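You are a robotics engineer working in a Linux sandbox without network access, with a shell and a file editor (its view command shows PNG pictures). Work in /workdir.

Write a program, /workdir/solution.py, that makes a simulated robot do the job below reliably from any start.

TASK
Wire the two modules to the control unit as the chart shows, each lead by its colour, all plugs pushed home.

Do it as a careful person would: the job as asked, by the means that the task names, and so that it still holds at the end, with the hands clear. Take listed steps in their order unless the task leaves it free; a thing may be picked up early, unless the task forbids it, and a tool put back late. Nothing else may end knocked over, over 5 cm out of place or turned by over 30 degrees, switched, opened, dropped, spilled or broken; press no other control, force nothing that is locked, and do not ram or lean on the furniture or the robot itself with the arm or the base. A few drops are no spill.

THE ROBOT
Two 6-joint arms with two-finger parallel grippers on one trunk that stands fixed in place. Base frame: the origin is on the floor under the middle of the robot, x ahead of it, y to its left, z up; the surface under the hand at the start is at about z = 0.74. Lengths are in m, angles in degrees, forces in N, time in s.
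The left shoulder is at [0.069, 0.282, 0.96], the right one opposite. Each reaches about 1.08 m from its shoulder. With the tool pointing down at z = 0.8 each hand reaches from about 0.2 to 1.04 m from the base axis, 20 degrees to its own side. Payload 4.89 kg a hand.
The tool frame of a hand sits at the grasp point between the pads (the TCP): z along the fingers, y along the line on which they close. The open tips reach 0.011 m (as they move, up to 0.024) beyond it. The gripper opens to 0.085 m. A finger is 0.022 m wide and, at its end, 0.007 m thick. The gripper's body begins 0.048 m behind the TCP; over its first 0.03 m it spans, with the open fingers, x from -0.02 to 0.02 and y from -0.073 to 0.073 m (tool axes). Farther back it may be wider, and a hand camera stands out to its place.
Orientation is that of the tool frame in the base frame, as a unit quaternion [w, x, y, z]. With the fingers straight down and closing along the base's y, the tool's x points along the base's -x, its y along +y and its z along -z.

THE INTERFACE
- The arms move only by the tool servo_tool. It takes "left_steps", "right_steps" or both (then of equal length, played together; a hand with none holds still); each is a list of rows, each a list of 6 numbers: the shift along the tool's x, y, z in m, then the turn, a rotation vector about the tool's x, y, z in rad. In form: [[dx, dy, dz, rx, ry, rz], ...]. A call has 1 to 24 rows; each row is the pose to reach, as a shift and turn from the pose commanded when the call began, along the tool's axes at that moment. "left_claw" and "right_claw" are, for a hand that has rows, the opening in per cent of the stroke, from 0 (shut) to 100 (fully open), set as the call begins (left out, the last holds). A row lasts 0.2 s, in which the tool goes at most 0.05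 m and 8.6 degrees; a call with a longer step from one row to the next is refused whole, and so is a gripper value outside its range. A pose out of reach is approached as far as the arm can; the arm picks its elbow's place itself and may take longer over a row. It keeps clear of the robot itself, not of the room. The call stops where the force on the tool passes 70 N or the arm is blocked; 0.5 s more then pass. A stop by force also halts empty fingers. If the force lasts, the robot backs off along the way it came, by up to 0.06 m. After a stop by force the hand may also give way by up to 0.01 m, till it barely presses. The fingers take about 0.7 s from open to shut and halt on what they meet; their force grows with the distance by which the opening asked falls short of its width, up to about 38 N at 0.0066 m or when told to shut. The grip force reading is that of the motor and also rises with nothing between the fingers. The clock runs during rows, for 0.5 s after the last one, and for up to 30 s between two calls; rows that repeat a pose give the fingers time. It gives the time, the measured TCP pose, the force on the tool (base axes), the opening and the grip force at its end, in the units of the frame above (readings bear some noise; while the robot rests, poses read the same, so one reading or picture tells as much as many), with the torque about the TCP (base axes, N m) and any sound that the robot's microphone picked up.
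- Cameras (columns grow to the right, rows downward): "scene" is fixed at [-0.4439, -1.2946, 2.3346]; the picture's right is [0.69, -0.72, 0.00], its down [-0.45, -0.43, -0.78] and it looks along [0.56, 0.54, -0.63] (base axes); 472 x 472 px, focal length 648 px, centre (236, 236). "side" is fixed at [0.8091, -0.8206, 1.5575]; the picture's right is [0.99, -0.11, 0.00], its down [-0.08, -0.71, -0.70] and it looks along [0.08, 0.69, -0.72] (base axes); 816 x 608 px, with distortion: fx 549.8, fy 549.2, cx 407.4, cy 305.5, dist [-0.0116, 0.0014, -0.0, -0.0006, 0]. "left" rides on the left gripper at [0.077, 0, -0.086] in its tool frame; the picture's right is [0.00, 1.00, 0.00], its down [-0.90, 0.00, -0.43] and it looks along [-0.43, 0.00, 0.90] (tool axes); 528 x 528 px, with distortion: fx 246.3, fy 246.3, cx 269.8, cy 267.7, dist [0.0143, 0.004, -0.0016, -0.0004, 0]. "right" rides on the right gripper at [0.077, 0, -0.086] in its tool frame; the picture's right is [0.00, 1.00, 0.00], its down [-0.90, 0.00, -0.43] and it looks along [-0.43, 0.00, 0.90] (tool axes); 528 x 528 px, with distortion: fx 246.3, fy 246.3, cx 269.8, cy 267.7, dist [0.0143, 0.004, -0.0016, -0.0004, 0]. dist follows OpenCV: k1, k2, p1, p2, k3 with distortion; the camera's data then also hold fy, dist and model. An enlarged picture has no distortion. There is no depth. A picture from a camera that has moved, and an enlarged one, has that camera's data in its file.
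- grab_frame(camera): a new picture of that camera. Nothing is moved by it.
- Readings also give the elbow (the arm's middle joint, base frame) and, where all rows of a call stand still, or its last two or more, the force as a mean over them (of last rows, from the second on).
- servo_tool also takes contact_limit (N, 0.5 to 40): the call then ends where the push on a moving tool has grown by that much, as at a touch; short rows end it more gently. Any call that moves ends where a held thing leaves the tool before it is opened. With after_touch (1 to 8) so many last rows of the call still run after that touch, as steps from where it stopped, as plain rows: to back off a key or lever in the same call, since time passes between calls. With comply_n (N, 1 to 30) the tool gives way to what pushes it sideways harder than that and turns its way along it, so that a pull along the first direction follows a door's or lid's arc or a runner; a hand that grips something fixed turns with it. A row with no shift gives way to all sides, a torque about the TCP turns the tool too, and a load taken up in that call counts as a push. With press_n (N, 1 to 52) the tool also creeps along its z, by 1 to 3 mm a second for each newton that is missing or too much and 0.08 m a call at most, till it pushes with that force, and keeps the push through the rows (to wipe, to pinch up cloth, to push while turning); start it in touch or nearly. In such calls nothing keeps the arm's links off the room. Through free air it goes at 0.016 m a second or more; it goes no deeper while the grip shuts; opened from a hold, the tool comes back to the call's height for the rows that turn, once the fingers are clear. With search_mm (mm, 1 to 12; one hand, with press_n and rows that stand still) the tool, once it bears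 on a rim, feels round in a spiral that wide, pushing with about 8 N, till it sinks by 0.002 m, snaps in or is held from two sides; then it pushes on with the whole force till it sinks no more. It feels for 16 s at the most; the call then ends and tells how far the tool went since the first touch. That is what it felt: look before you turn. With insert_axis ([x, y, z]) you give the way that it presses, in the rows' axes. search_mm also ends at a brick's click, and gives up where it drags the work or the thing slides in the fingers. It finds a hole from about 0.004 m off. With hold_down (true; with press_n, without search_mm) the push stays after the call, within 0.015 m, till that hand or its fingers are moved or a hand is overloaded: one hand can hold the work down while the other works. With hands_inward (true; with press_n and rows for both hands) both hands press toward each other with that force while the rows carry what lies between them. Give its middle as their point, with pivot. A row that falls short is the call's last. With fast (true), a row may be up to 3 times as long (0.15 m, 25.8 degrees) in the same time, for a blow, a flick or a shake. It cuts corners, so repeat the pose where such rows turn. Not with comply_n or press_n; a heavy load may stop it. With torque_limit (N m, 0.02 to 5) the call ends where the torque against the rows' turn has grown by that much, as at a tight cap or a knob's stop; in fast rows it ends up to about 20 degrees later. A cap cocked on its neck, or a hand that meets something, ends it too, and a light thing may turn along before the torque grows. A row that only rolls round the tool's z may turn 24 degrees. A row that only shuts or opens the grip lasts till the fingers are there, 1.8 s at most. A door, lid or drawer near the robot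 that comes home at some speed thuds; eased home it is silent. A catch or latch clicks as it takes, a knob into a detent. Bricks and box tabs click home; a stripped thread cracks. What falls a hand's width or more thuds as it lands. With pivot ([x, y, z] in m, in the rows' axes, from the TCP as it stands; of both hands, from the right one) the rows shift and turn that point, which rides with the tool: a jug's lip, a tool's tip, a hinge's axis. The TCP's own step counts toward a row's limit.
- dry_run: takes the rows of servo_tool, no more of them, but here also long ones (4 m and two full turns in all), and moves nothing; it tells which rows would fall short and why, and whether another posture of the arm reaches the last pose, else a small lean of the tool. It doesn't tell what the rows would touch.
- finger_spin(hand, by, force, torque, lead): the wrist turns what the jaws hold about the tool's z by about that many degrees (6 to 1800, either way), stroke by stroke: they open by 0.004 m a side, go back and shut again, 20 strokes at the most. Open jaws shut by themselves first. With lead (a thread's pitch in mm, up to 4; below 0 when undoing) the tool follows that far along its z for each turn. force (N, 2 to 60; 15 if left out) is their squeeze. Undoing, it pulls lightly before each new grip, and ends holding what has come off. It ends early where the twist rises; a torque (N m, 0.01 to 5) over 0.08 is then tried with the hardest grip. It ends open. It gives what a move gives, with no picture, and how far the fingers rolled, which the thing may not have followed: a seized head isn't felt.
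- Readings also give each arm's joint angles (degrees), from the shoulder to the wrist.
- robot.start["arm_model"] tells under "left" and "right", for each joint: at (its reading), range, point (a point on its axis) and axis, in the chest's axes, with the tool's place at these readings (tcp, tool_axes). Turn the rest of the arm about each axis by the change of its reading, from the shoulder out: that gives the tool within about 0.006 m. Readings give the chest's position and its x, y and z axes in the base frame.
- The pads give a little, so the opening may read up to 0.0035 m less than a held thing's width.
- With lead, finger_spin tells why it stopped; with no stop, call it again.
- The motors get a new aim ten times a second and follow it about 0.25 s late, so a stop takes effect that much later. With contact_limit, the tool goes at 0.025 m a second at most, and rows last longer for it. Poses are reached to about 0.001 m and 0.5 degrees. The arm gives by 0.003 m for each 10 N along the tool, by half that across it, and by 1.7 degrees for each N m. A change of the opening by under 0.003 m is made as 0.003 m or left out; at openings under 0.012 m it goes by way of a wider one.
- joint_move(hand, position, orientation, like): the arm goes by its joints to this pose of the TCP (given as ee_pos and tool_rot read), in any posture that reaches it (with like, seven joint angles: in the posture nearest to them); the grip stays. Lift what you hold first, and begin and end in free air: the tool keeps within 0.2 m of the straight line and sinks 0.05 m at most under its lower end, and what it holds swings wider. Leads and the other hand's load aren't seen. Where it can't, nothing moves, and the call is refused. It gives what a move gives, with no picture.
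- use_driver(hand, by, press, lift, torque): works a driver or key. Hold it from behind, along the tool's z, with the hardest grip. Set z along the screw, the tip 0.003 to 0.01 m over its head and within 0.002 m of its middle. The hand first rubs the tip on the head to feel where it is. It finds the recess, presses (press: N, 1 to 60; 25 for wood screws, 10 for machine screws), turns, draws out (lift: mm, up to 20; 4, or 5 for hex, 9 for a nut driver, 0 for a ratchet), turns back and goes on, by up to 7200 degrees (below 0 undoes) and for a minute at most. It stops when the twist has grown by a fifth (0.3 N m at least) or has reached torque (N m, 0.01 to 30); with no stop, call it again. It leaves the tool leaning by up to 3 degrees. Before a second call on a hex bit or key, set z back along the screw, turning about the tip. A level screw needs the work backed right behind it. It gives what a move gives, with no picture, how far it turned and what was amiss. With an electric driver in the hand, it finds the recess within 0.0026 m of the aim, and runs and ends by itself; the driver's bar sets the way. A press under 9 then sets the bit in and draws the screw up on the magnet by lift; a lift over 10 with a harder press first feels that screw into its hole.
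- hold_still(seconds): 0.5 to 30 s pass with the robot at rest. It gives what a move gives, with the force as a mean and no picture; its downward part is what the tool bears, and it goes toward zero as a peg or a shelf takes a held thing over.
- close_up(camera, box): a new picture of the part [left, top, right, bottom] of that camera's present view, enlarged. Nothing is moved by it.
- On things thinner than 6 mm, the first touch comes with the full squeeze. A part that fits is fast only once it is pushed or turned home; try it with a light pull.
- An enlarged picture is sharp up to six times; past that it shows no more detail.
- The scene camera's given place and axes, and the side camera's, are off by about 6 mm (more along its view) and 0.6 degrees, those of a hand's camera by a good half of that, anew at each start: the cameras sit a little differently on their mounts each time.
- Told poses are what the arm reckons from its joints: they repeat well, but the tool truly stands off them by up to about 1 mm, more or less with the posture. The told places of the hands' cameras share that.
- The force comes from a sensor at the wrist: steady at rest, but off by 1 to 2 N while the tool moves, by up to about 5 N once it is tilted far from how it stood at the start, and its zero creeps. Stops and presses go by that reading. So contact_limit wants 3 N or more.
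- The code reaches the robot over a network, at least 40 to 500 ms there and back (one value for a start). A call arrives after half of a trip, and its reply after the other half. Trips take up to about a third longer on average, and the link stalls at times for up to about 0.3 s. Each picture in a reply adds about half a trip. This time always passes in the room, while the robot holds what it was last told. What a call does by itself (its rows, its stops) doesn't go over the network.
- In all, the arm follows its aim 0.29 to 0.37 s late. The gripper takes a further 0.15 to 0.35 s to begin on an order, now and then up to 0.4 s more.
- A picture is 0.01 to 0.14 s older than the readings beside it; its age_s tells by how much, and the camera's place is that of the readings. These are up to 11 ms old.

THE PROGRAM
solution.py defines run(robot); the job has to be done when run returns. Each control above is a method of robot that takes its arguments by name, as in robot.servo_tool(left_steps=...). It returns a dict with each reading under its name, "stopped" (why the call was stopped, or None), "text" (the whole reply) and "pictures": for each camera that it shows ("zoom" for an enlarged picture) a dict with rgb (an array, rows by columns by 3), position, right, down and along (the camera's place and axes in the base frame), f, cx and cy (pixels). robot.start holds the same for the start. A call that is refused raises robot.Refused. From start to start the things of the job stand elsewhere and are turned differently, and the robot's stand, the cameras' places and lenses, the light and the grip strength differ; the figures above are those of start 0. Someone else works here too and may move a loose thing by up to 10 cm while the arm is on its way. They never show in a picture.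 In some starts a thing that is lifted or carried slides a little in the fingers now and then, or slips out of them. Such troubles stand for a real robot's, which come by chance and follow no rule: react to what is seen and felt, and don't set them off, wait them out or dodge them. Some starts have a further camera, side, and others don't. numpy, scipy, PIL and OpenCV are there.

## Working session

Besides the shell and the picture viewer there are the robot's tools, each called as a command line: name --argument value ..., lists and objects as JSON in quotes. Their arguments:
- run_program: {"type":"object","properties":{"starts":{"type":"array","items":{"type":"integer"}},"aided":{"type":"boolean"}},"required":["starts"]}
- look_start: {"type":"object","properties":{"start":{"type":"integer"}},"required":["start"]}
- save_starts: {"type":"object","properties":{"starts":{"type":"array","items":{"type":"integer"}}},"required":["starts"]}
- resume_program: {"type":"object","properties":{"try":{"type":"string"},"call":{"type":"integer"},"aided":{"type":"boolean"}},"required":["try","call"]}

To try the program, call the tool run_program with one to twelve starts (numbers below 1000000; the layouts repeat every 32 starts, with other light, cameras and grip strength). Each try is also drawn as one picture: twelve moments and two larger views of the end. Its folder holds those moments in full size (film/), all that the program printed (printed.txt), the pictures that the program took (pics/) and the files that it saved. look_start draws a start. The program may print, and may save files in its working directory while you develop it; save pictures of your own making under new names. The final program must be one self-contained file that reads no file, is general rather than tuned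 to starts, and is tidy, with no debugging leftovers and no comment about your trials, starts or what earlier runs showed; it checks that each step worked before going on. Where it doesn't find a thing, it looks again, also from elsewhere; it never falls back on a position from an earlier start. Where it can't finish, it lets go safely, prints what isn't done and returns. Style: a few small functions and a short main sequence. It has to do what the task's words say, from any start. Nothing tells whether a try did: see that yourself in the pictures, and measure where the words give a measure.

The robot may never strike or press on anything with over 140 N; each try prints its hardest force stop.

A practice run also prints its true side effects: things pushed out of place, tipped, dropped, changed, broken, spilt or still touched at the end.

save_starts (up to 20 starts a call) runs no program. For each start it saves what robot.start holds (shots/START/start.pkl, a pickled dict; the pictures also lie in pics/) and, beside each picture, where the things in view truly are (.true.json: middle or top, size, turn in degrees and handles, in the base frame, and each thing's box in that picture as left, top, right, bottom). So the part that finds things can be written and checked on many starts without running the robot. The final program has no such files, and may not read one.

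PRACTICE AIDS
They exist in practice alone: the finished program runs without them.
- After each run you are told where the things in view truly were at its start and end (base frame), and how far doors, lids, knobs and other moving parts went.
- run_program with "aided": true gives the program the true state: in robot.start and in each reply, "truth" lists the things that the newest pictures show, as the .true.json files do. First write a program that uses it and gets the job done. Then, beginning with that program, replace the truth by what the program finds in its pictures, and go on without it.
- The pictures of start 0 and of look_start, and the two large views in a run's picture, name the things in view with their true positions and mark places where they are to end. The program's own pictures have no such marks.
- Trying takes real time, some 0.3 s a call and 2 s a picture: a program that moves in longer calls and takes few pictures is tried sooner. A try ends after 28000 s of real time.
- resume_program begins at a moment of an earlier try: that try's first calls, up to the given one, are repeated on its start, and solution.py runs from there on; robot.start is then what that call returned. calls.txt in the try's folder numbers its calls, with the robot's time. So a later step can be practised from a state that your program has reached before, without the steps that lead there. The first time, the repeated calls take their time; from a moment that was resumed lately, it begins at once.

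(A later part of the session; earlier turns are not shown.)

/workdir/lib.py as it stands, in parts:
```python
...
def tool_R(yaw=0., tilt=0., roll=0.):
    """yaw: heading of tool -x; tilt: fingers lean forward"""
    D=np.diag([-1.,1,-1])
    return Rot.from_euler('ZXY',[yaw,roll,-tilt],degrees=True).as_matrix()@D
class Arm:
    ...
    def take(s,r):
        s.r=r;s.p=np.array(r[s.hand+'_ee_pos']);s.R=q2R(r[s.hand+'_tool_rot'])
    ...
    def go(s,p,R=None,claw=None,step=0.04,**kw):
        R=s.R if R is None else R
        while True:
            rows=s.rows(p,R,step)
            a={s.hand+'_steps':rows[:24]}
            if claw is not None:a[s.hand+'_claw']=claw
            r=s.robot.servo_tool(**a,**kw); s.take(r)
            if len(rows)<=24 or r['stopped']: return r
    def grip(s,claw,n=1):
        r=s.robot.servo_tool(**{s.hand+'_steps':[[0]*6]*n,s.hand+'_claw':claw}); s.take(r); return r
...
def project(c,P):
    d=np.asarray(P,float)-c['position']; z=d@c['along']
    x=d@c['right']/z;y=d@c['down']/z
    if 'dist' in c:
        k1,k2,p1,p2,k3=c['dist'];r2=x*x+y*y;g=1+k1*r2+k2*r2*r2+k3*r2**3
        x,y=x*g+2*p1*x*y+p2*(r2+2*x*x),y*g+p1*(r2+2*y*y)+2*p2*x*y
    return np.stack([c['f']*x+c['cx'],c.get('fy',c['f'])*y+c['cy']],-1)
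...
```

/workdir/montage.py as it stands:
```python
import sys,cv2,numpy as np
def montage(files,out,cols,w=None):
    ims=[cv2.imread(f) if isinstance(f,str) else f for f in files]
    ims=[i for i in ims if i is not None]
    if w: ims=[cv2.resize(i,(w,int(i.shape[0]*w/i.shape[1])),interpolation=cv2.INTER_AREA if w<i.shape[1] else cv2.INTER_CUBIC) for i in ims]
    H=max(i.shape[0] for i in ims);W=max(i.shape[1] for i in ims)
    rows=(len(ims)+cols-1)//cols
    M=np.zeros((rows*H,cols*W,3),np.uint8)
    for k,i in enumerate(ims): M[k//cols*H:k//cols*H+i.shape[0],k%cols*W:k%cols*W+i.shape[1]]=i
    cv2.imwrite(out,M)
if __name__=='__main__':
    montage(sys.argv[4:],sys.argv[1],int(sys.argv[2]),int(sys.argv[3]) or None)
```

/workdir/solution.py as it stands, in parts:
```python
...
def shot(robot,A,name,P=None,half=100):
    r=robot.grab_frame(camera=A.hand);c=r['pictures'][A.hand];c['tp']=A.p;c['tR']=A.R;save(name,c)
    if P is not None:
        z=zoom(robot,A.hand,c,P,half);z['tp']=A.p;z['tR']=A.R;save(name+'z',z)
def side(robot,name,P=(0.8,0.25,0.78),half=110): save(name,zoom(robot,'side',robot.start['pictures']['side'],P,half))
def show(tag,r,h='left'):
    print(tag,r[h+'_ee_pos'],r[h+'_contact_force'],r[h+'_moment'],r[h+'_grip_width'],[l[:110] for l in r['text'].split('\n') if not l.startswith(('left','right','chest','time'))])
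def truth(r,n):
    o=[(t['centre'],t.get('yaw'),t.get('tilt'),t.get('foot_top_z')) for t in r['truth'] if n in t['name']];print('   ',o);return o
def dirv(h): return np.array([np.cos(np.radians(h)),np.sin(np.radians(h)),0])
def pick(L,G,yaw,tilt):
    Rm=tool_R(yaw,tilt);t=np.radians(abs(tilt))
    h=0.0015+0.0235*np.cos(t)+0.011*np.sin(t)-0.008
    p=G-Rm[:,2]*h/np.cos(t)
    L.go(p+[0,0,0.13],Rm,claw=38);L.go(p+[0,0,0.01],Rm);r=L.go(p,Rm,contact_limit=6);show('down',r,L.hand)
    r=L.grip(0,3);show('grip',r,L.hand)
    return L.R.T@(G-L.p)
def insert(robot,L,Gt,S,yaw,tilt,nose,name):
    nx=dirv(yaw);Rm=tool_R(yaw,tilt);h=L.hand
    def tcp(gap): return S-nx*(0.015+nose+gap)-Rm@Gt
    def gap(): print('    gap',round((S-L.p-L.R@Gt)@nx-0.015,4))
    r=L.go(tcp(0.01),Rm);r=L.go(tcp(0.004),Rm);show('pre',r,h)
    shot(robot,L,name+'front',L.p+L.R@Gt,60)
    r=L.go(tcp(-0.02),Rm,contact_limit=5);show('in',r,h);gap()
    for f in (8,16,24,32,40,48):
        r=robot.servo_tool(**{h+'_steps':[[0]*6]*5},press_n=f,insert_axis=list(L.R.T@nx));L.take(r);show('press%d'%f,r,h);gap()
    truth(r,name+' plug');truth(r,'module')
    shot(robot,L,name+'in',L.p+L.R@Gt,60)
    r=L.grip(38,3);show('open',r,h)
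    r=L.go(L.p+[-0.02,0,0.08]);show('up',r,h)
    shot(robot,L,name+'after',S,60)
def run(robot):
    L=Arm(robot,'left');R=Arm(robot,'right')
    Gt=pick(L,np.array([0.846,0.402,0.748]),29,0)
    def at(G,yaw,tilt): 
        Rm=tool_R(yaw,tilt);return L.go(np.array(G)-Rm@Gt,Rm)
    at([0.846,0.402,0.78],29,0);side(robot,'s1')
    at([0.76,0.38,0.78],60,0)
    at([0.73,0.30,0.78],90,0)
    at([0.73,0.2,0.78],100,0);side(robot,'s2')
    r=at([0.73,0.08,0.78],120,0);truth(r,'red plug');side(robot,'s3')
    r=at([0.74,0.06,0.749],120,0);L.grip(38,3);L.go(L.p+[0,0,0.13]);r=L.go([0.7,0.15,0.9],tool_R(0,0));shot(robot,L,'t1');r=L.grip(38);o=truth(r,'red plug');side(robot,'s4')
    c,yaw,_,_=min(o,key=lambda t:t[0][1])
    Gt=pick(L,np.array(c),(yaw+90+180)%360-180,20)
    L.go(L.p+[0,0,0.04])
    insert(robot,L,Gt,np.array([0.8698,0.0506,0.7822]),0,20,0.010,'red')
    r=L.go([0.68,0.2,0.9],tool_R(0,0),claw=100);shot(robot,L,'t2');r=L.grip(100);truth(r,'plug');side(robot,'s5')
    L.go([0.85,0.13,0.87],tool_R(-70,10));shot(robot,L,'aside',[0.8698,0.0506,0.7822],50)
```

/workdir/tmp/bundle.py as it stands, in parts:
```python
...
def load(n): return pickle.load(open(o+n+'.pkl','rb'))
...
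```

View /workdir/tmp/m1.png

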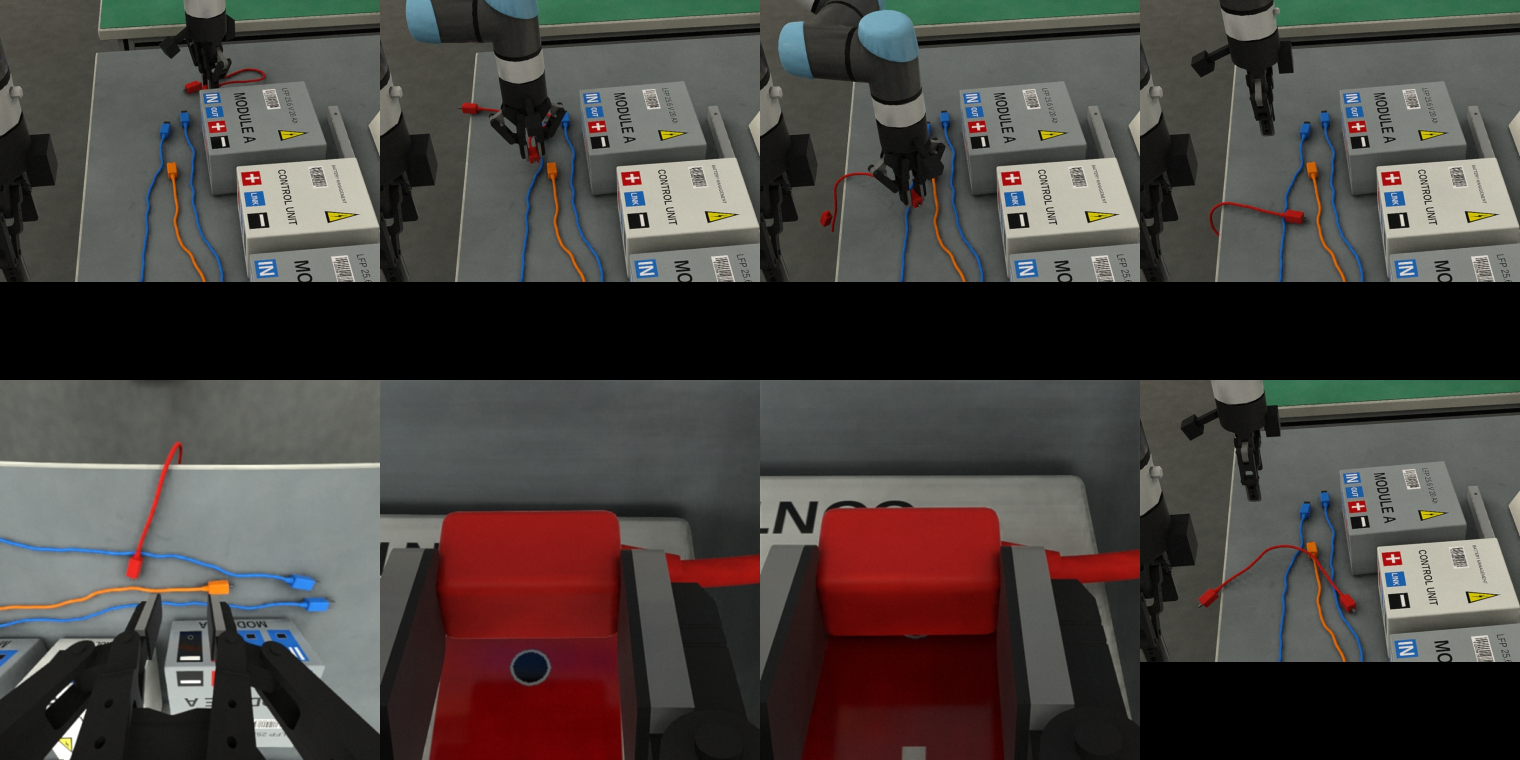

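```bash
cd /workdir; python3 - <<'E'
s=open('solution.py').read()
s=s[:s.index('def insert(')]+'''
def insert(robot,L,Gt,S,yaw,tilt,nose,name):
    nx=dirv(yaw);Rm=tool_R(yaw,tilt);h=L.hand
    def tcp(gap): return S-nx*(0.015+nose+gap)-Rm@Gt
    def gap(): return '%.1f'%(((S-L.p-L.R@Gt)@nx-0.015)*1000)
    r=L.go(tcp(0.01),Rm);r=L.go(tcp(0.004),Rm);show('pre',r,h)
    shot(robot,L,name+'front',L.p+L.R@Gt,60)
    r=L.go(tcp(-0.02),Rm,contact_limit=5);show('in '+gap(),r,h)
    for i in range(22):
        d=list(Rm.T@nx*0.001)+[0,0,0]
        r=robot.servo_tool(**{h+'_steps':[d]*3});L.take(r);show('step '+gap(),r,h)
        if -np.array(r[h+'_contact_force'])@nx>52:break
    truth(r,name+' plug');truth(r,'module')
    shot(robot,L,name+'in',L.p+L.R@Gt,60)
    r=L.grip(38,3);show('open',r,h)
    r=L.go(L.p+[-0.02,0,0.08]);show('up',r,h)
    shot(robot,L,name+'after',S,60)
def run(robot):
    L=Arm(robot,'left');R=Arm(robot,'right')
    ny=dirv(92);O=np.array([0.82462,0.2189,0.7822])
    Gt=pick(L,np.array([0.751,0.316,0.748])-dirv(80)*0.0015-dirv(80)*0.002,80,15)+tool_R(80,15).T@dirv(80)*0.002
    L.go(L.p+[0,0,0.04])
    insert(robot,L,Gt,O+ny*0.0682,2,15,0.013,'blue')
    L.go([0.8,0.42,0.86],tool_R(-70,10),claw=100);shot(robot,L,'aside1',O+ny*0.0682,50)
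    L.go([0.72,0.3,0.9],tool_R(0,10))
    Gt=pick(L,np.array([0.761,0.191,0.748])-dirv(93)*0.002,93,15)+tool_R(93,15).T@dirv(93)*0.002
    L.go(L.p+[0,0,0.04])
    insert(robot,L,Gt,O-ny*0.0682,2,15,0.010,'orange')
    L.go([0.82,0.2,0.89],tool_R(-70,0),claw=100);shot(robot,L,'aside2',O-ny*0.0682,50)
    side(robot,'s',(0.8,0.05,0.78),170)
'''
open('solution.py','w').write(s)
E
```

```text
(no output)
```

run_program --starts '[0]' --aided true

```text
start 0: the program ran to its end; ended at 115 s after 84 calls; force stops 0; side effects: none; picture: runs/007_start0/film.png
truly, at the start (base frame, m): red lead middle [0.912, 0.479, 0.744]; red plug middle [0.811, 0.463, 0.748], turned 119.0 degrees; red plug middle [0.846, 0.402, 0.748], turned 119.0 degrees; blue lead middle [0.81, 0.064, 0.743]; blue plug middle [0.79, 0.349, 0.748], turned 2.0 degrees; blue plug middle [0.847, -0.22, 0.748], turned -170.0 degrees; black lead middle [0.97, -0.521, 0.744]; black plug middle [0.917, -0.434, 0.748], turned 52.0 degrees; black plug middle [0.873, -0.489, 0.748], turned 52.0 degrees; blue lead middle [0.71, 0.032, 0.743]; blue plug middle [0.751, 0.316, 0.748], turned -10.0 degrees; blue plug middle [0.671, -0.252, 0.748], turned 172.0 degrees; orange lead middle [0.794, -0.091, 0.743]; orange plug middle [0.761, 0.191, 0.748], turned 3.0 degrees; orange plug middle [0.84, -0.372, 0.748], turned -170.0 degrees; first string module middle [0.925, 0.222, 0.786], turned -88.0 degrees
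truly, at the end (base frame, m): red lead middle [0.912, 0.479, 0.744]; red plug middle [0.811, 0.463, 0.748], turned 119.0 degrees; red plug middle [0.846, 0.402, 0.748], turned 119.0 degrees; blue lead middle [0.81, 0.064, 0.743]; blue plug middle [0.79, 0.349, 0.748], turned 2.0 degrees; blue plug middle [0.847, -0.22, 0.748], turned -170.0 degrees; black lead middle [0.97, -0.521, 0.744]; black plug middle [0.917, -0.434, 0.748], turned 52.0 degrees; black plug middle [0.873, -0.489, 0.748], turned 52.0 degrees; blue lead middle [0.691, 0.071, 0.75]; blue plug middle [0.811, 0.283, 0.783], turned -87.0 degrees; blue plug middle [0.677, -0.21, 0.748], turned -179.0 degrees; orange lead middle [0.754, -0.063, 0.75]; orange plug middle [0.815, 0.149, 0.783], turned -87.0 degrees; orange plug middle [0.831, -0.329, 0.748], turned -161.0 degrees; first string module middle [0.927, 0.221, 0.786], turned -87.0 degrees
as much as was asked; the commanded pose now li']
grip [0.7616, 0.1838, 0.7718] [-0.2, 0.2, 0.3] [-0.07, -0.04, 0.0] 0.0168 []
pre [0.79, 0.1493, 0.8059] [0.3, 0.7, -0.3] [-0.13, -0.01, -0.03] 0.0173 []
in 8.9 [0.7959, 0.1497, 0.8068] [1.7, 0.9, 1.2] [-0.02, 0.02, 0.01] 0.0173 ['stopped in row 1 (left hand): the force on the tool changed by as much as was asked; the commanded pose now li']
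step 8.9 [0.796, 0.1497, 0.8068] [-1.7, 0.7, 2.5] [0.01, 0.05, 0.02] 0.0173 []
step 8.5 [0.7964, 0.1497, 0.8068] [-2.4, 0.8, 2.7] [0.02, 0.06, 0.02] 0.0173 []
step 7.9 [0.797, 0.1498, 0.8067] [-3.5, 1.1, 3.2] [0.01, 0.03, 0.02] 0.0173 []
step 7.2 [0.7977, 0.1497, 0.8068] [-5.6, 1.5, 3.8] [-0.01, 0.1, 0.04] 0.0173 []
step 7.1 [0.7979, 0.1497, 0.8068] [-6.9, 1.7, 4.5] [0.0, 0.13, 0.03] 0.0173 []
step 6.1 [0.7989, 0.1498, 0.807] [-9.0, 1.8, 4.9] [0.04, 0.15, 0.07] 0.0173 []
step 5.8 [0.7993, 0.1498, 0.8071] [-10.9, 1.8, 5.7] [0.06, 0.21, 0.09] 0.0173 []
step 5.7 [0.7994, 0.1498, 0.8071] [-11.6, 1.9, 5.6] [0.06, 0.22, 0.08] 0.0168 []
step 4.9 [0.8002, 0.1498, 0.8074] [-14.9, 2.3, 6.2] [0.08, 0.27, 0.09] 0.0168 []
step 4.7 [0.8005, 0.1498, 0.8073] [-16.3, 2.4, 8.2] [0.12, 0.3, 0.12] 0.0168 []
step 4.3 [0.8009, 0.1499, 0.8073] [-17.9, 1.4, 8.1] [0.06, 0.35, 0.08] 0.0168 []
step 2.0 [0.8031, 0.1498, 0.8071] [-15.1, 3.8, 7.0] [-0.09, 0.1, 0.05] 0.0168 []
step 1.0 [0.8041, 0.1499, 0.807] [-14.9, 3.5, 6.8] [-0.04, 0.09, 0.05] 0.0168 ['heard: snap']
step 0.3 [0.8048, 0.15, 0.8069] [-16.3, 3.8, 7.2] [-0.08, 0.05, 0.03] 0.0168 []
step 0.3 [0.8048, 0.15, 0.8069] [-18.6, 3.7, 7.5] [-0.03, 0.03, 0.01] 0.0168 []
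step 0.3 [0.8049, 0.1501, 0.807] [-23.2, 4.5, 8.0] [-0.02, 0.05, -0.03] 0.0168 []
step 0.3 [0.805, 0.15, 0.807] [-27.5, 4.9, 8.9] [-0.02, 0.12, 0.0] 0.0168 []
step -0.1 [0.8054, 0.15, 0.8071] [-28.3, 2.9, 8.5] [-0.04, 0.18, 0.04] 0.0168 []
step -1.3 [0.8066, 0.1491, 0.8066] [-27.3, 3.4, 8.1] [-0.07, 0.26, 0.14] 0.0168 []
step -2.2 [0.8077, 0.1487, 0.8067] [-27.9, -0.1, 7.1] [-0.06, 0.29, 0.2] 0.0173 []
step -3.4 [0.8089, 0.1484, 0.8066] [-26.5, -0.4, 6.8] [-0.06, 0.44, 0.2] 0.0173 []
step -3.3 [0.8089, 0.1484, 0.8066] [-27.6, -0.7, 7.1] [-0.1, 0.45, 0.2] 0.0173 []
    [([0.815, 0.149, 0.783], -87.0, 90, [0.775, 0.791]), ([0.831, -0.329, 0.748], -161.0, 90, [0.74, 0.756])]
    [([0.927, 0.221, 0.786], -87.0, 0, [0.74, 0.833])]
open [0.8089, 0.1483, 0.8066] [-0.2, 0.4, -0.1] [-0.07, -0.05, -0.04] 0.0328 []
up [0.7967, 0.1504, 0.8843] [0.4, 0.5, -0.4] [-0.07, 0.01, -0.04] 0.0328 []
```

```bash
cd /workdir; d=$(ls -d runs/* | tail -1); head -22 $d/printed.txt | cut -c1-200; o=$d/out; python3 montage.py tmp/m1.png 4 380 $o/{bluefrontz,blueinz,aside1z,s,orangefrontz,orangeinz,orangeafterz,aside2z}.png
```

```text
down [0.75, 0.3078, 0.7668] [-0.1, -0.1, 0.3] [-0.02, -0.01, 0.0] 0.0328 []
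grip [0.7499, 0.3078, 0.7668] [-0.1, 0.1, 0.0] [-0.05, -0.02, 0.0] 0.0168 []
pre [0.7832, 0.2847, 0.8003] [0.8, 0.9, -0.5] [-0.15, 0.07, -0.03] 0.0173 []
in 9.9 [0.7906, 0.2848, 0.8014] [1.1, 0.6, -0.3] [-0.17, 0.07, -0.07] 0.0173 ['stopped in row 1 (left hand): the force on the tool changed by as much as was asked; the commanded pose now li']
step 10.9 [0.7896, 0.2851, 0.8015] [-1.8, -0.8, 0.2] [-0.13, 0.06, -0.06] 0.0168 []
step 10.2 [0.7904, 0.2851, 0.8017] [-4.9, -1.9, 0.9] [-0.07, 0.12, -0.05] 0.0168 []
step 9.4 [0.7912, 0.285, 0.8017] [-5.4, -1.3, 2.1] [-0.08, 0.12, -0.05] 0.0168 []
step 8.9 [0.7917, 0.285, 0.8017] [-6.8, -1.1, 2.4] [-0.08, 0.13, -0.05] 0.0168 []
step 6.7 [0.7938, 0.2851, 0.8016] [-3.7, -1.1, 1.3] [-0.08, 0.08, -0.04] 0.0168 []
step 6.7 [0.7939, 0.2851, 0.8016] [-7.0, -1.3, 2.0] [-0.06, 0.11, -0.05] 0.0168 []
step 5.9 [0.7947, 0.2851, 0.8016] [-7.2, -1.6, 2.2] [-0.05, 0.15, -0.04] 0.0168 []
step 5.7 [0.7949, 0.2851, 0.8017] [-11.1, -0.8, 2.7] [-0.08, 0.18, -0.04] 0.0168 []
step 5.4 [0.7953, 0.2851, 0.8018] [-12.2, -1.9, 3.0] [-0.12, 0.19, -0.09] 0.0168 []
step 5.3 [0.7954, 0.285, 0.8018] [-15.5, -0.5, 3.6] [-0.09, 0.26, -0.03] 0.0168 []
step 4.3 [0.7964, 0.2853, 0.802] [-15.7, -1.6, 3.4] [-0.11, 0.25, -0.06] 0.0168 []
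step 4.3 [0.7964, 0.2853, 0.802] [-18.4, -1.3, 3.7] [-0.16, 0.26, -0.07] 0.0168 []
step 4.1 [0.7967, 0.2853, 0.8021] [-23.0, -1.4, 4.6] [-0.11, 0.32, -0.05] 0.0168 []
step -0.2 [0.8009, 0.2853, 0.8018] [-11.2, 0.1, 2.7] [-0.12, 0.13, -0.05] 0.0168 ['heard: snap']
step -0.2 [0.8009, 0.2854, 0.8018] [-13.9, -1.5, 4.1] [-0.16, 0.16, -0.1] 0.0168 []
step -0.2 [0.8009, 0.2854, 0.8018] [-16.6, 0.1, 4.0] [-0.13, 0.1, -0.09] 0.0168 []
step -0.3 [0.801, 0.2854, 0.8018] [-21.4, 0.5, 5.0] [-0.13, 0.09, -0.08] 0.0168 []
step -0.3 [0.801, 0.2854, 0.8018] [-23.6, -1.0, 5.6] [-0.12, 0.12, -0.05] 0.0168 []
```

View /workdir/tmp/m1.png

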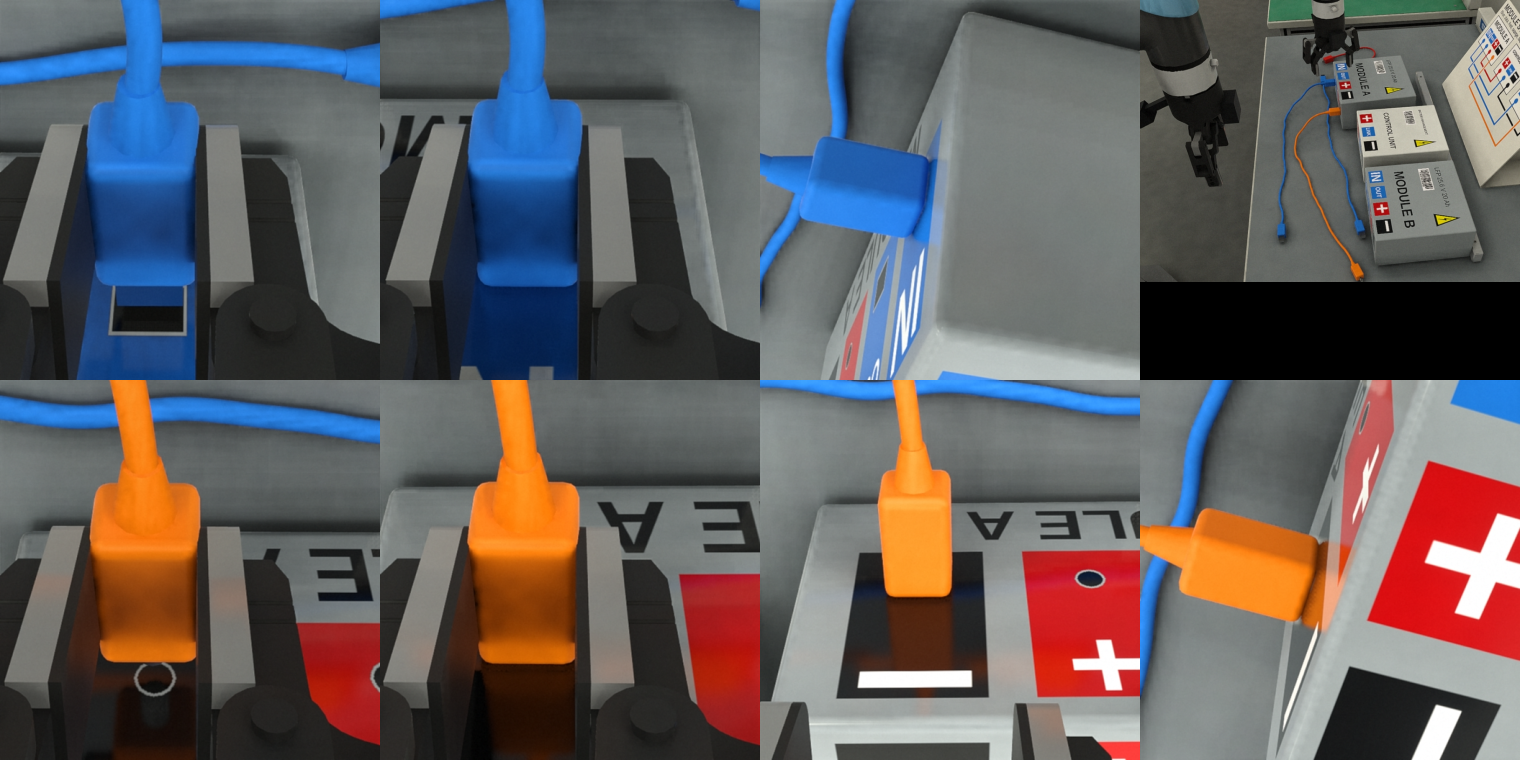

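```bash
cd /workdir; cat > tmp/col.py <<'E'
import sys,json;sys.path.insert(0,'/workdir')
from lib import *
from montage import montage
ims=[]
for s in range(16):
    st=pickle.load(open(f'shots/{s}/start.pkl','rb'))
    for h in ('left','right'):
        c=st['pictures'][h];th=json.load(open(f'shots/{s}/pics/000_{h}.true.json'))['things']
        xs=np.arange(0.5,0.75,0.001);P=np.stack([xs,np.full_like(xs,c['position'][1]),np.full_like(xs,.74)],1)
        uv=project(c,P).astype(int);pr=c['rgb'][uv[:,1],uv[:,0]].astype(float)
        e=np.argmax(pr.mean(1)[4:]-pr.mean(1)[:-4])+2
        tab=np.median(pr[e+15:e+50],0)
        o={}
        for t in th:
            if 'plug' in t['name'] and 'box' in t:
                u,v=project(c,np.array(t['centre']))
                if 3<u<524 and 3<v<300: 
                    pa=c['rgb'][int(v)-5:int(v)+6,int(u)-5:int(u)+6].reshape(-1,3).astype(float)
                    k=np.argsort(-np.linalg.norm(pa-tab,axis=1))[25]
                    o[t['name'][:3]]=tuple(int(x) for x in pa[k])
        if h=='left' or 'bla' in o: print(s,h[0],'edge %.3f'%xs[e],'floor',np.median(pr[max(0,e-40):e-8],0).astype(int),'table',tab.astype(int),o)
E
python3 tmp/col.py
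```

```text
0 l edge 0.595 floor [71 73 69] table [124 132 129] {'blu': (45, 129, 223), 'ora': (255, 139, 30)}
1 l edge 0.594 floor [67 69 69] table [126 131 135] {'blu': (46, 116, 196), 'ora': (202, 130, 58)}
2 l edge 0.597 floor [79 84 84] table [130 144 150] {'blu': (50, 138, 237), 'ora': (234, 148, 56)}
3 l edge 0.596 floor [69 73 69] table [125 135 134] {'blu': (45, 132, 228), 'ora': (252, 139, 29)}
3 r edge 0.603 floor [64 66 63] table [109 117 115] {'blu': (34, 110, 196), 'bla': (28, 29, 30), 'ora': (242, 126, 20)}
4 l edge 0.588 floor [78 80 73] table [156 161 156] {'blu': (60, 158, 251)}
5 l edge 0.592 floor [73 74 69] table [146 154 150] {'blu': (54, 144, 244), 'ora': (255, 165, 57)}
6 l edge 0.589 floor [83 87 85] table [166 178 181] {'blu': (63, 152, 246)}
7 l edge 0.591 floor [75 72 70] table [147 145 147] {'blu': (27, 85, 170), 'ora': (254, 155, 50)}
8 l edge 0.589 floor [68 67 66] table [144 145 148] {'blu': (59, 142, 245)}
9 l edge 0.598 floor [74 75 70] table [121 125 124] {'blu': (45, 122, 213), 'ora': (252, 132, 28)}
10 l edge 0.591 floor [75 76 74] table [147 154 157] {'blu': (56, 148, 252)}
11 l edge 0.595 floor [83 81 76] table [144 144 145] {'blu': (61, 140, 224), 'ora': (255, 153, 57)}
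12 l edge 0.604 floor [78 84 88] table [130 144 155] {'blu': (55, 142, 246), 'ora': (236, 150, 58)}
12 r edge 0.595 floor [88 93 96] table [156 169 178] {'blu': (66, 161, 255), 'bla': (44, 50, 56), 'ora': (252, 167, 60)}
13 l edge 0.599 floor [98 98 96] table [170 176 178] {'blu': (46, 123, 216), 'ora': (255, 175, 79)}
14 l edge 0.596 floor [86 90 86] table [148 156 156] {'blu': (63, 154, 247), 'ora': (253, 170, 82)}
15 l edge 0.595 floor [64 67 69] table [122 132 140] {'blu': (38, 122, 227), 'ora': (246, 137, 38)}
```

```bash
cd /workdir; mkdir -p src; cat > src/1_base.py <<'E'
"""Wires two battery modules to their control unit as the chart on the bench shows.

The hand cameras find the boxes by their socket labels and the plugs by their colour.
The long leads are first laid out of the way, then the leads are plugged in, one by one.
"""
from itertools import product

import cv2
import numpy as np
from scipy.ndimage import map_coordinates
from scipy.optimize import least_squares
from scipy.spatial.transform import Rotation

LEFT, RIGHT = 1, -1

# The chart: each lead's colour and the sockets of its left and right end, in working order.
SHORT_LEADS = [("red", ("A", "+"), ("unit", "+")),
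               ("black", ("unit", "-"), ("B", "-"))]
LONG_LEADS = [("orange", ("A", "-"), ("B", "+")),
              ("blue", ("A", "OUT"), ("B", "IN")),
              ("blue", ("A", "IN"), ("unit", "LINK"))]

# A box's frame: the origin on the bench under the middle of its face, x into the box, y to the left.
BENCH = 0.74
MODULE = {"IN": (0.0683, "blue"), "OUT": (0.02277, "blue"), "+": (-0.02277, "red"), "-": (-0.0683, "black")}
UNIT = {"+": (0.0506, "red"), "LINK": (0.0, "blue"), "-": (-0.0506, "black")}
LABELS = {"A": MODULE, "unit": UNIT, "B": MODULE}
BOX_SIZE = {"A": (0.2, 0.203, 0.093), "unit": (0.2, 0.172, 0.093), "B": (0.2, 0.203, 0.093)}
SOCKET_HEIGHT = 0.0422
FRONT_LABEL = np.array([[0, 0, 0.057], [0, 0.01722, 0], [0, 0, 0.02783]])  # middle and half sides
TOP_LABEL = np.array([[0.0212, 0, 0.093], [0, 0.01722, 0], [0.0152, 0, 0]])

# A plug's frame: the origin in the middle of its body, x along its nose.
BODY = np.array([0.015, 0.0085, 0.008])  # half sizes
ROUNDING = 0.002
BOOT = np.array([[-0.015, 0.0046], [-0.025, 0.003]])  # place and radius of its two ends
NOSE = {"blue": 0.013, "red": 0.010, "orange": 0.010, "black": 0.010}


class Retry(Exception):
    """A step didn't work and may be tried again."""


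# ---------------------------------------------------------------- poses (4 x 4 matrices)

def pose(position=(0, 0, 0), yaw=0.0, pitch=0.0, roll=0.0):
    result = np.eye(4)
    result[:3, :3] = Rotation.from_euler("ZYX", [yaw, pitch, roll], degrees=True).as_matrix()
    result[:3, 3] = position
    return result


def twist(vector):
    """The pose of a shift and a rotation vector."""
    result = pose(vector[:3])
    result[:3, :3] = Rotation.from_rotvec(vector[3:]).as_matrix()
    return result


def untwist(frame):
    return np.r_[frame[:3, 3], Rotation.from_matrix(frame[:3, :3]).as_rotvec()]


def inverse(frame):
    return np.linalg.inv(frame)


def apply(frame, points):
    return np.asarray(points) @ frame[:3, :3].T + frame[:3, 3]


def placed(frame, position):
    result = frame.copy()
    result[:3, 3] = position
    return result


def raised(frame, height):
    return pose((0, 0, height)) @ frame


def heading(frame):
    return np.degrees(np.arctan2(frame[1, 0], frame[0, 0]))


def apart(a, b):
    """The level distance between two poses."""
    return np.linalg.norm(a[:2, 3] - b[:2, 3])


def unit(vectors):
    return vectors / np.linalg.norm(vectors, axis=-1, keepdims=True)


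def grid(*axes):
    return np.array(list(product(*axes)), float)


E
cat > src/2_vision.py <<'E'
# ---------------------------------------------------------------- pictures

class View:
    """A picture of a hand camera. The mount error is how that camera sits off its told place."""

    def __init__(self, picture, mount_error):
        self.rgb = picture["rgb"].astype(np.float32)
        self.lens = picture
        self.mount_error = mount_error
        self.told = pose(picture["position"])
        self.told[:3, :3] = np.column_stack([picture["right"], picture["down"], picture["along"]])

    @property
    def pose(self):
        return self.told @ twist(self.mount_error)

    def pixels(self, points, frame=None):
        """Where points fall in the picture; the frame takes them into the camera's."""
        seen = apply(inverse(self.pose) if frame is None else frame, points)
        x, y = np.moveaxis(seen[..., :2] / np.maximum(seen[..., 2:], 0.01), -1, 0)
        k1, k2, p1, p2, k3 = self.lens.get("dist", np.zeros(5))
        r2 = np.minimum(x * x + y * y, 3)
        stretch = 1 + r2 * (k1 + r2 * (k2 + r2 * k3))
        u = x * stretch + 2 * p1 * x * y + p2 * (r2 + 2 * x * x)
        v = y * stretch + 2 * p2 * x * y + p1 * (r2 + 2 * y * y)
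        return np.stack([self.lens["f"] * u + self.lens["cx"],
                         self.lens.get("fy", self.lens["f"]) * v + self.lens["cy"]], -1)

    def colours(self, pixels):
        """The colours at these pixels, NaN outside of the picture."""
        where = [pixels[..., 1] - 0.5, pixels[..., 0] - 0.5]
        return np.stack([map_coordinates(self.rgb[..., k], where, order=1, cval=np.nan) for k in range(3)], -1)

    def point_at(self, pixel, height):
        """Where the line of sight through a pixel meets a level plane."""
        camera = self.pose
        ray = camera[:3, :3] @ [pixel[0] - self.lens["cx"], pixel[1] - self.lens["cy"], self.lens["f"]]
        return camera[:3, 3] + ray * (height - camera[2, 3]) / ray[2]


def strength(rgb, colour):
    """A channel in which that colour stands out from grey."""
    r, g, b = np.moveaxis(rgb, -1, 0)
    return {"blue": b - r, "red": r - g, "orange": r - b, "black": -(r + g + b) / 3}[colour]


def painted(rgb, colour, grey=150):
    """Which pixels have that colour; black is judged against the brightness of grey."""
    r, g, b = np.moveaxis(rgb, -1, 0)
    return {"blue": (b - r > 0.4 * b + 8) & (b > g),
            "red": (r - g > 0.45 * r + 8) & (g - b < 0.13 * r + 4),
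            "orange": (r - b > 0.45 * r + 8) & (g - b > 0.17 * r + 4) & (g < 0.83 * r),
            "black": rgb.max(-1) < 0.48 * grey}[colour]


# ---------------------------------------------------------------- fitting outlines to pictures

def find_edges(view, frame, outline, reach):
    """Looks across an outline for the edges of its paint.

    An outline holds points, their tangents, their outward directions and their colours.
    Returns the points whose edge was seen, the edges' pixels, their normals and the metres per pixel.
    """
    points, tangents, outwards, colours = outline
    pixels = view.pixels(points, frame)
    along = view.pixels(points + 1e-4 * tangents, frame) - pixels
    normals = unit(along[:, ::-1] * [1, -1] + 1e-9)
    normals *= np.sign(((view.pixels(points + 1e-4 * outwards, frame) - pixels) * normals).sum(1))[:, None]
    scale = max(apply(frame, points)[:, 2].mean(), 0.05) / view.lens["f"]
    steps = np.arange(-reach / scale - 4, reach / scale + 4, 0.5)
    profiles = view.colours(pixels[:, None] + steps[:, None] * normals[:, None])
    found, offsets = np.zeros(len(points), bool), np.zeros(len(points))
    for colour in set(colours):
        rows = np.flatnonzero(colours == colour)
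        level = strength(profiles[rows], colour)
        inside, outside = profiles[rows, :-10], profiles[rows, 10:]
        drop = np.nan_to_num(level[:, :-10] - level[:, 10:])
        drop *= painted(inside, colour, 1.4 * outside.mean(-1))
        best = (drop * (1 - 0.4 * np.abs(steps[5:-5] / steps[0]))).argmax(1)
        window = best[:, None] + np.arange(11)
        slopes = np.clip(-np.diff(np.nan_to_num(np.take_along_axis(level, window, 1))), 1e-3, None) ** 2
        offsets[rows] = (slopes * (steps[window[:, :-1]] + 0.25)).sum(1) / slopes.sum(1)
        found[rows] = drop[np.arange(len(rows)), best] > (18 if colour == "black" else 30)
    return points[found], (pixels + offsets[:, None] * normals)[found], normals[found], scale


def fit(sights, spread, reaches):
    """Adjusts values, about zero within their spread, till the outlines lie on their edges.

    A sight is a view, a function from the values to the thing's pose in that camera's frame
    and a function from that pose to the thing's outline.
    Returns the values and, for each sight, the share of the outline that matches.
    """
    def misses(values):
        return [((view.pixels(points, frame(values)) - pixels) * normals).sum(1) * scale
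                for (view, frame, _), (points, pixels, normals, scale) in zip(sights, edges)]

    def residuals(scaled):
        off = np.concatenate(misses(scaled * spread)) / (reach / 6)
        return np.r_[np.sign(off) * np.sqrt(np.log1p(off ** 2)), scaled]

    scaled = np.zeros(len(spread))
    for reach in reaches:
        frames = [frame(scaled * spread) for _, frame, _ in sights]
        outlines = [outline(frame) for (_, _, outline), frame in zip(sights, frames)]
        edges = [find_edges(sight[0], frame, outline, reach) for sight, frame, outline in zip(sights, frames, outlines)]
        scaled = least_squares(residuals, scaled, method="lm", max_nfev=6 * len(spread) + 6).x
    shares = [(np.abs(off) < max(0.0002, 0.7 * edge[3])).sum() / len(outline[0])
              for off, edge, outline in zip(misses(scaled * spread), edges, outlines)]
    return scaled * spread, shares


# ---------------------------------------------------------------- boxes

def label_outline(name):
    """The outline of the socket labels on a box's face and top."""
    rows = []
    for (y, colour), (middle, across, up) in product(LABELS[name].values(), (FRONT_LABEL, TOP_LABEL)):
        for out, along in ((across, up), (-across, up), (up, across), (-up, across)):
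            rows += [(middle + [0, y, 0] + out + t * along, unit(along), unit(out), colour)
                     for t in np.linspace(-0.85, 0.85, 9)]
    return tuple(np.array(column) for column in zip(*rows))


def box_guesses(view, name):
    """Poses of a box that would explain a red patch in the picture, the best first."""
    points, _, outwards, colours = label_outline(name)
    count, _, stats, middles = cv2.connectedComponentsWithStats(painted(view.rgb, "red").astype(np.uint8))
    guesses = []
    for patch in np.flatnonzero(stats[1:count, cv2.CC_STAT_AREA] > 120) + 1:
        for label, yaw, dy in product((FRONT_LABEL, TOP_LABEL), range(-30, 31, 5), (-0.004, 0, 0.004)):
            middle = view.point_at(middles[patch], BENCH + label[0, 2])
            box = pose(middle, yaw) @ pose(-label[0] - [0, LABELS[name]["+"][0] + dy, 0])
            inside, outside = (view.colours(view.pixels(apply(box, points + d * outwards))) for d in (-0.004, 0.004))
            score = sum((painted(inside, c) & ~painted(outside, c))[colours == c].sum() for c in set(colours))
            guesses.append((score, box))
    return [box for _, box in sorted(guesses, key=lambda guess: -guess[0])]


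def fit_box(view, name, guess, reaches=(0.005, 0.003, 0.0015, 0.001)):
    """A box's pose as that view shows it, and how well it matches."""
    def moved(values):
        return guess @ twist(np.r_[values[:3], 0, 0, values[3]])

    outline, to_camera = label_outline(name), inverse(view.pose)
    sight = (view, lambda values: to_camera @ moved(values), lambda _: outline)
    values, shares = fit([sight], np.array([0.01, 0.01, 0.001, 0.05]), reaches)
    return moved(values), shares[0]


def calibrate(boxes, sightings, mount_errors):
    """Refines the boxes' poses and the cameras' mount errors from (view, box name) pairs, in place."""
    def box(values, name):
        x, y, yaw = values[12:].reshape(-1, 3)[list(boxes).index(name)]
        return placed(boxes[name], [*boxes[name][:2, 3], BENCH]) @ twist([x, y, 0, 0, 0, yaw])

    def sight(view, name):
        start = 0 if view.mount_error is mount_errors[0] else 6
        outline = label_outline(name)
        return view, lambda values: inverse(view.told @ twist(values[start:start + 6])) @ box(values, name), \
            lambda _: outline

    spread = np.r_[([0.004] * 3 + [0.007] * 3) * 2, [0.01, 0.01, 0.05] * len(boxes)]
    reaches = (0.008, 0.005, 0.003, 0.0015, 0.0015)
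    values, shares = fit([sight(*sighting) for sighting in sightings], spread, reaches)
    boxes.update({name: box(values, name) for name in boxes})
    mount_errors[0][:], mount_errors[1][:] = values[:6], values[6:12]
    return shares


# ---------------------------------------------------------------- plugs

def plug_outline(frame, colour):
    """The silhouette of a plug's body and boot; the frame is its pose in the camera's."""
    eye, core, axes, rows = inverse(frame)[:3, 3], BODY - ROUNDING, np.eye(3), []
    for axis, first, second in product(range(3), (-1, 1), (-1, 1)):
        faces = np.array([first * axes[(axis + 1) % 3], second * axes[(axis + 2) % 3]])
        corner = faces.sum(0) * core
        if np.prod(faces @ (eye - corner) + 1e-9) < 0:
            out = unit(np.cross(axes[axis], eye - corner))
            out *= np.sign(out @ faces.sum(0))
            rows += [(corner + t * core * axes[axis] + ROUNDING * out, axes[axis], out, colour)
                     for t in np.linspace(-0.95, 0.95, 12)]
    for side, t in product((-1, 1), (0.35, 0.55, 0.75)):
        x, radius = BOOT[0] + t * (BOOT[1] - BOOT[0])
        out = side * unit(np.cross(axes[0], eye))
        rows.append((x * axes[0] + radius * out, axes[0], out, colour))
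    return tuple(np.array(column) for column in zip(*rows))


def fit_plug(views, colour, guess, spread, reaches=(0.004, 0.002, 0.001, 0.0006)):
    """A plug's pose as those views show it, and how well each of them matches."""
    def sight(view):
        seen = inverse(view.pose) @ guess
        return view, lambda values: seen @ twist(values), lambda frame: plug_outline(frame, colour)

    values, shares = fit([sight(view) for view in views], np.array(spread), reaches)
    return guess @ twist(values), shares


E
cat > tmp/dims.py <<'E'
import sys,pickle;sys.path.insert(0,'/workdir')
exec(open('src/1_base.py').read()+open('src/2_vision.py').read())
from montage import montage
import time
err=np.array([7.6,-0.11,1.1,1.67,-2.43,-7.37])/1000
def V(f): return View(pickle.load(open(f+'.pkl','rb')),err)
o='runs/003_start0/out/'
cases=[('blue',pose([.751,.3145,.748],80),[V(o+'Pz1'),V(o+'Qz1'),V('runs/005_start0/out/prez')]),('blue',pose([.79,.3475,.748],92),[V(o+'Pz2'),V(o+'Qz2')]),('orange',pose([.761,.191,.748],93),[V(o+'Qz3'),V(o+'Az')])]
ims=[];F=[]
for col,g,vs in cases:
    for v in vs:
        t=time.time();p,sh=fit_plug([v],col,g,[.004,.004,.002,.1,.1,.15]);F.append((col,v,p))
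        print(col,np.round(p[:3,3],4),np.round(Rotation.from_matrix(p[:3,:3]).as_euler('ZYX',degrees=True),1),np.round(sh,2),round(time.time()-t,2))
for it in range(3):
    E=[]
    for col,v,p in F:
        fr=inverse(v.pose)@p;ol=plug_outline(fr,col);pts,px,nr,sc=find_edges(v,fr,ol,.001)
        idx=[int(np.flatnonzero((ol[0]==q).all(1))[0]) for q in pts];E.append((idx,px,nr,sc,fr))
    def res(x):
        global BODY,ROUNDING,BOOT
        BODY=np.array([x[0],.0085,x[1]]);ROUNDING=x[2];BOOT=np.array([[-.015,x[3]],[-.025,x[4]]]);r=[]
        for k,((col,v,p),(idx,px,nr,sc,fr)) in enumerate(zip(F,E)):
            d=x[6+6*k:12+6*k];ol=plug_outline(fr,col)[0]
            r+=[(((v.pixels(ol[idx],fr@twist(d))-px)*nr).sum(1)+x[5]*1000)*sc*1e4,d/np.array([.005]*3+[.1]*3),[(p@twist(d))[2,3]/.001-748]]
        return np.concatenate(r)
    x=least_squares(res,np.r_[BODY[0],BODY[2],ROUNDING,BOOT[:,1],0,np.zeros(6*len(F))],loss='cauchy',x_scale=.001,max_nfev=20).x
    print(np.round(x[:6]*1000,2),np.median(np.abs(res(x))))
    F=[(c,v,p@twist(x[6+6*k:12+6*k])) for k,(c,v,p) in enumerate(F)]
for col,v,p in F:
    print(np.round(p[:3,3],4),np.round(Rotation.from_matrix(p[:3,:3]).as_euler('ZYX',degrees=True),1))
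    im=v.rgb[:,:,::-1].astype(np.uint8).copy()
    for q in v.pixels(apply(p,plug_outline(inverse(v.pose)@p,col)[0])): cv2.circle(im,tuple(int(a) for a in q),2,(0,255,0),-1)
    ims.append(im)
montage(ims[:4],'tmp/m1.png',4,380)
E
python3 tmp/dims.py
```

```text
blue [0.7501 0.315  0.7485] [79.1  2.2 -2.3] [0.85] 0.04
blue [0.7506 0.3149 0.747 ] [79.8  0.2  0.4] [0.65] 0.03
blue [0.7502 0.3139 0.7488] [80.   1.9  0.4] [0.83] 0.03
blue [0.7897 0.3479 0.7483] [90.2  2.6 -5.6] [0.83] 0.03
blue [0.7906 0.348  0.7468] [91.6  0.2  0. ] [0.63] 0.03
orange [0.7603 0.1901 0.7472] [92.7 -0.2  0.5] [0.83] 0.03
orange [0.76   0.1916 0.7478] [90.7  1.9  7.2] [0.77] 0.05
[15.07  7.95  2.23  4.96  3.15 -0.22] 0.17673682570049992
[15.05  7.95  2.23  5.02  3.15 -0.3 ] 0.18062058961837743
[15.09  7.94  2.32  4.99  3.12 -0.15] 0.15926229480582252
[0.7504 0.3146 0.748 ] [80.1 -0.2  1.5]
[0.7504 0.316  0.7483] [80.  -0.3  0.5]
[0.7501 0.3134 0.7494] [80.   1.2  0.4]
[0.7896 0.3479 0.7485] [91.8  0.2  0.6]
[0.79   0.3489 0.7482] [92.1 -0.6  0.5]
[0.7601 0.1918 0.7481] [92.7  0.2  0.5]
[0.7593 0.1917 0.7483] [93.2 -0.3  0.4]
```

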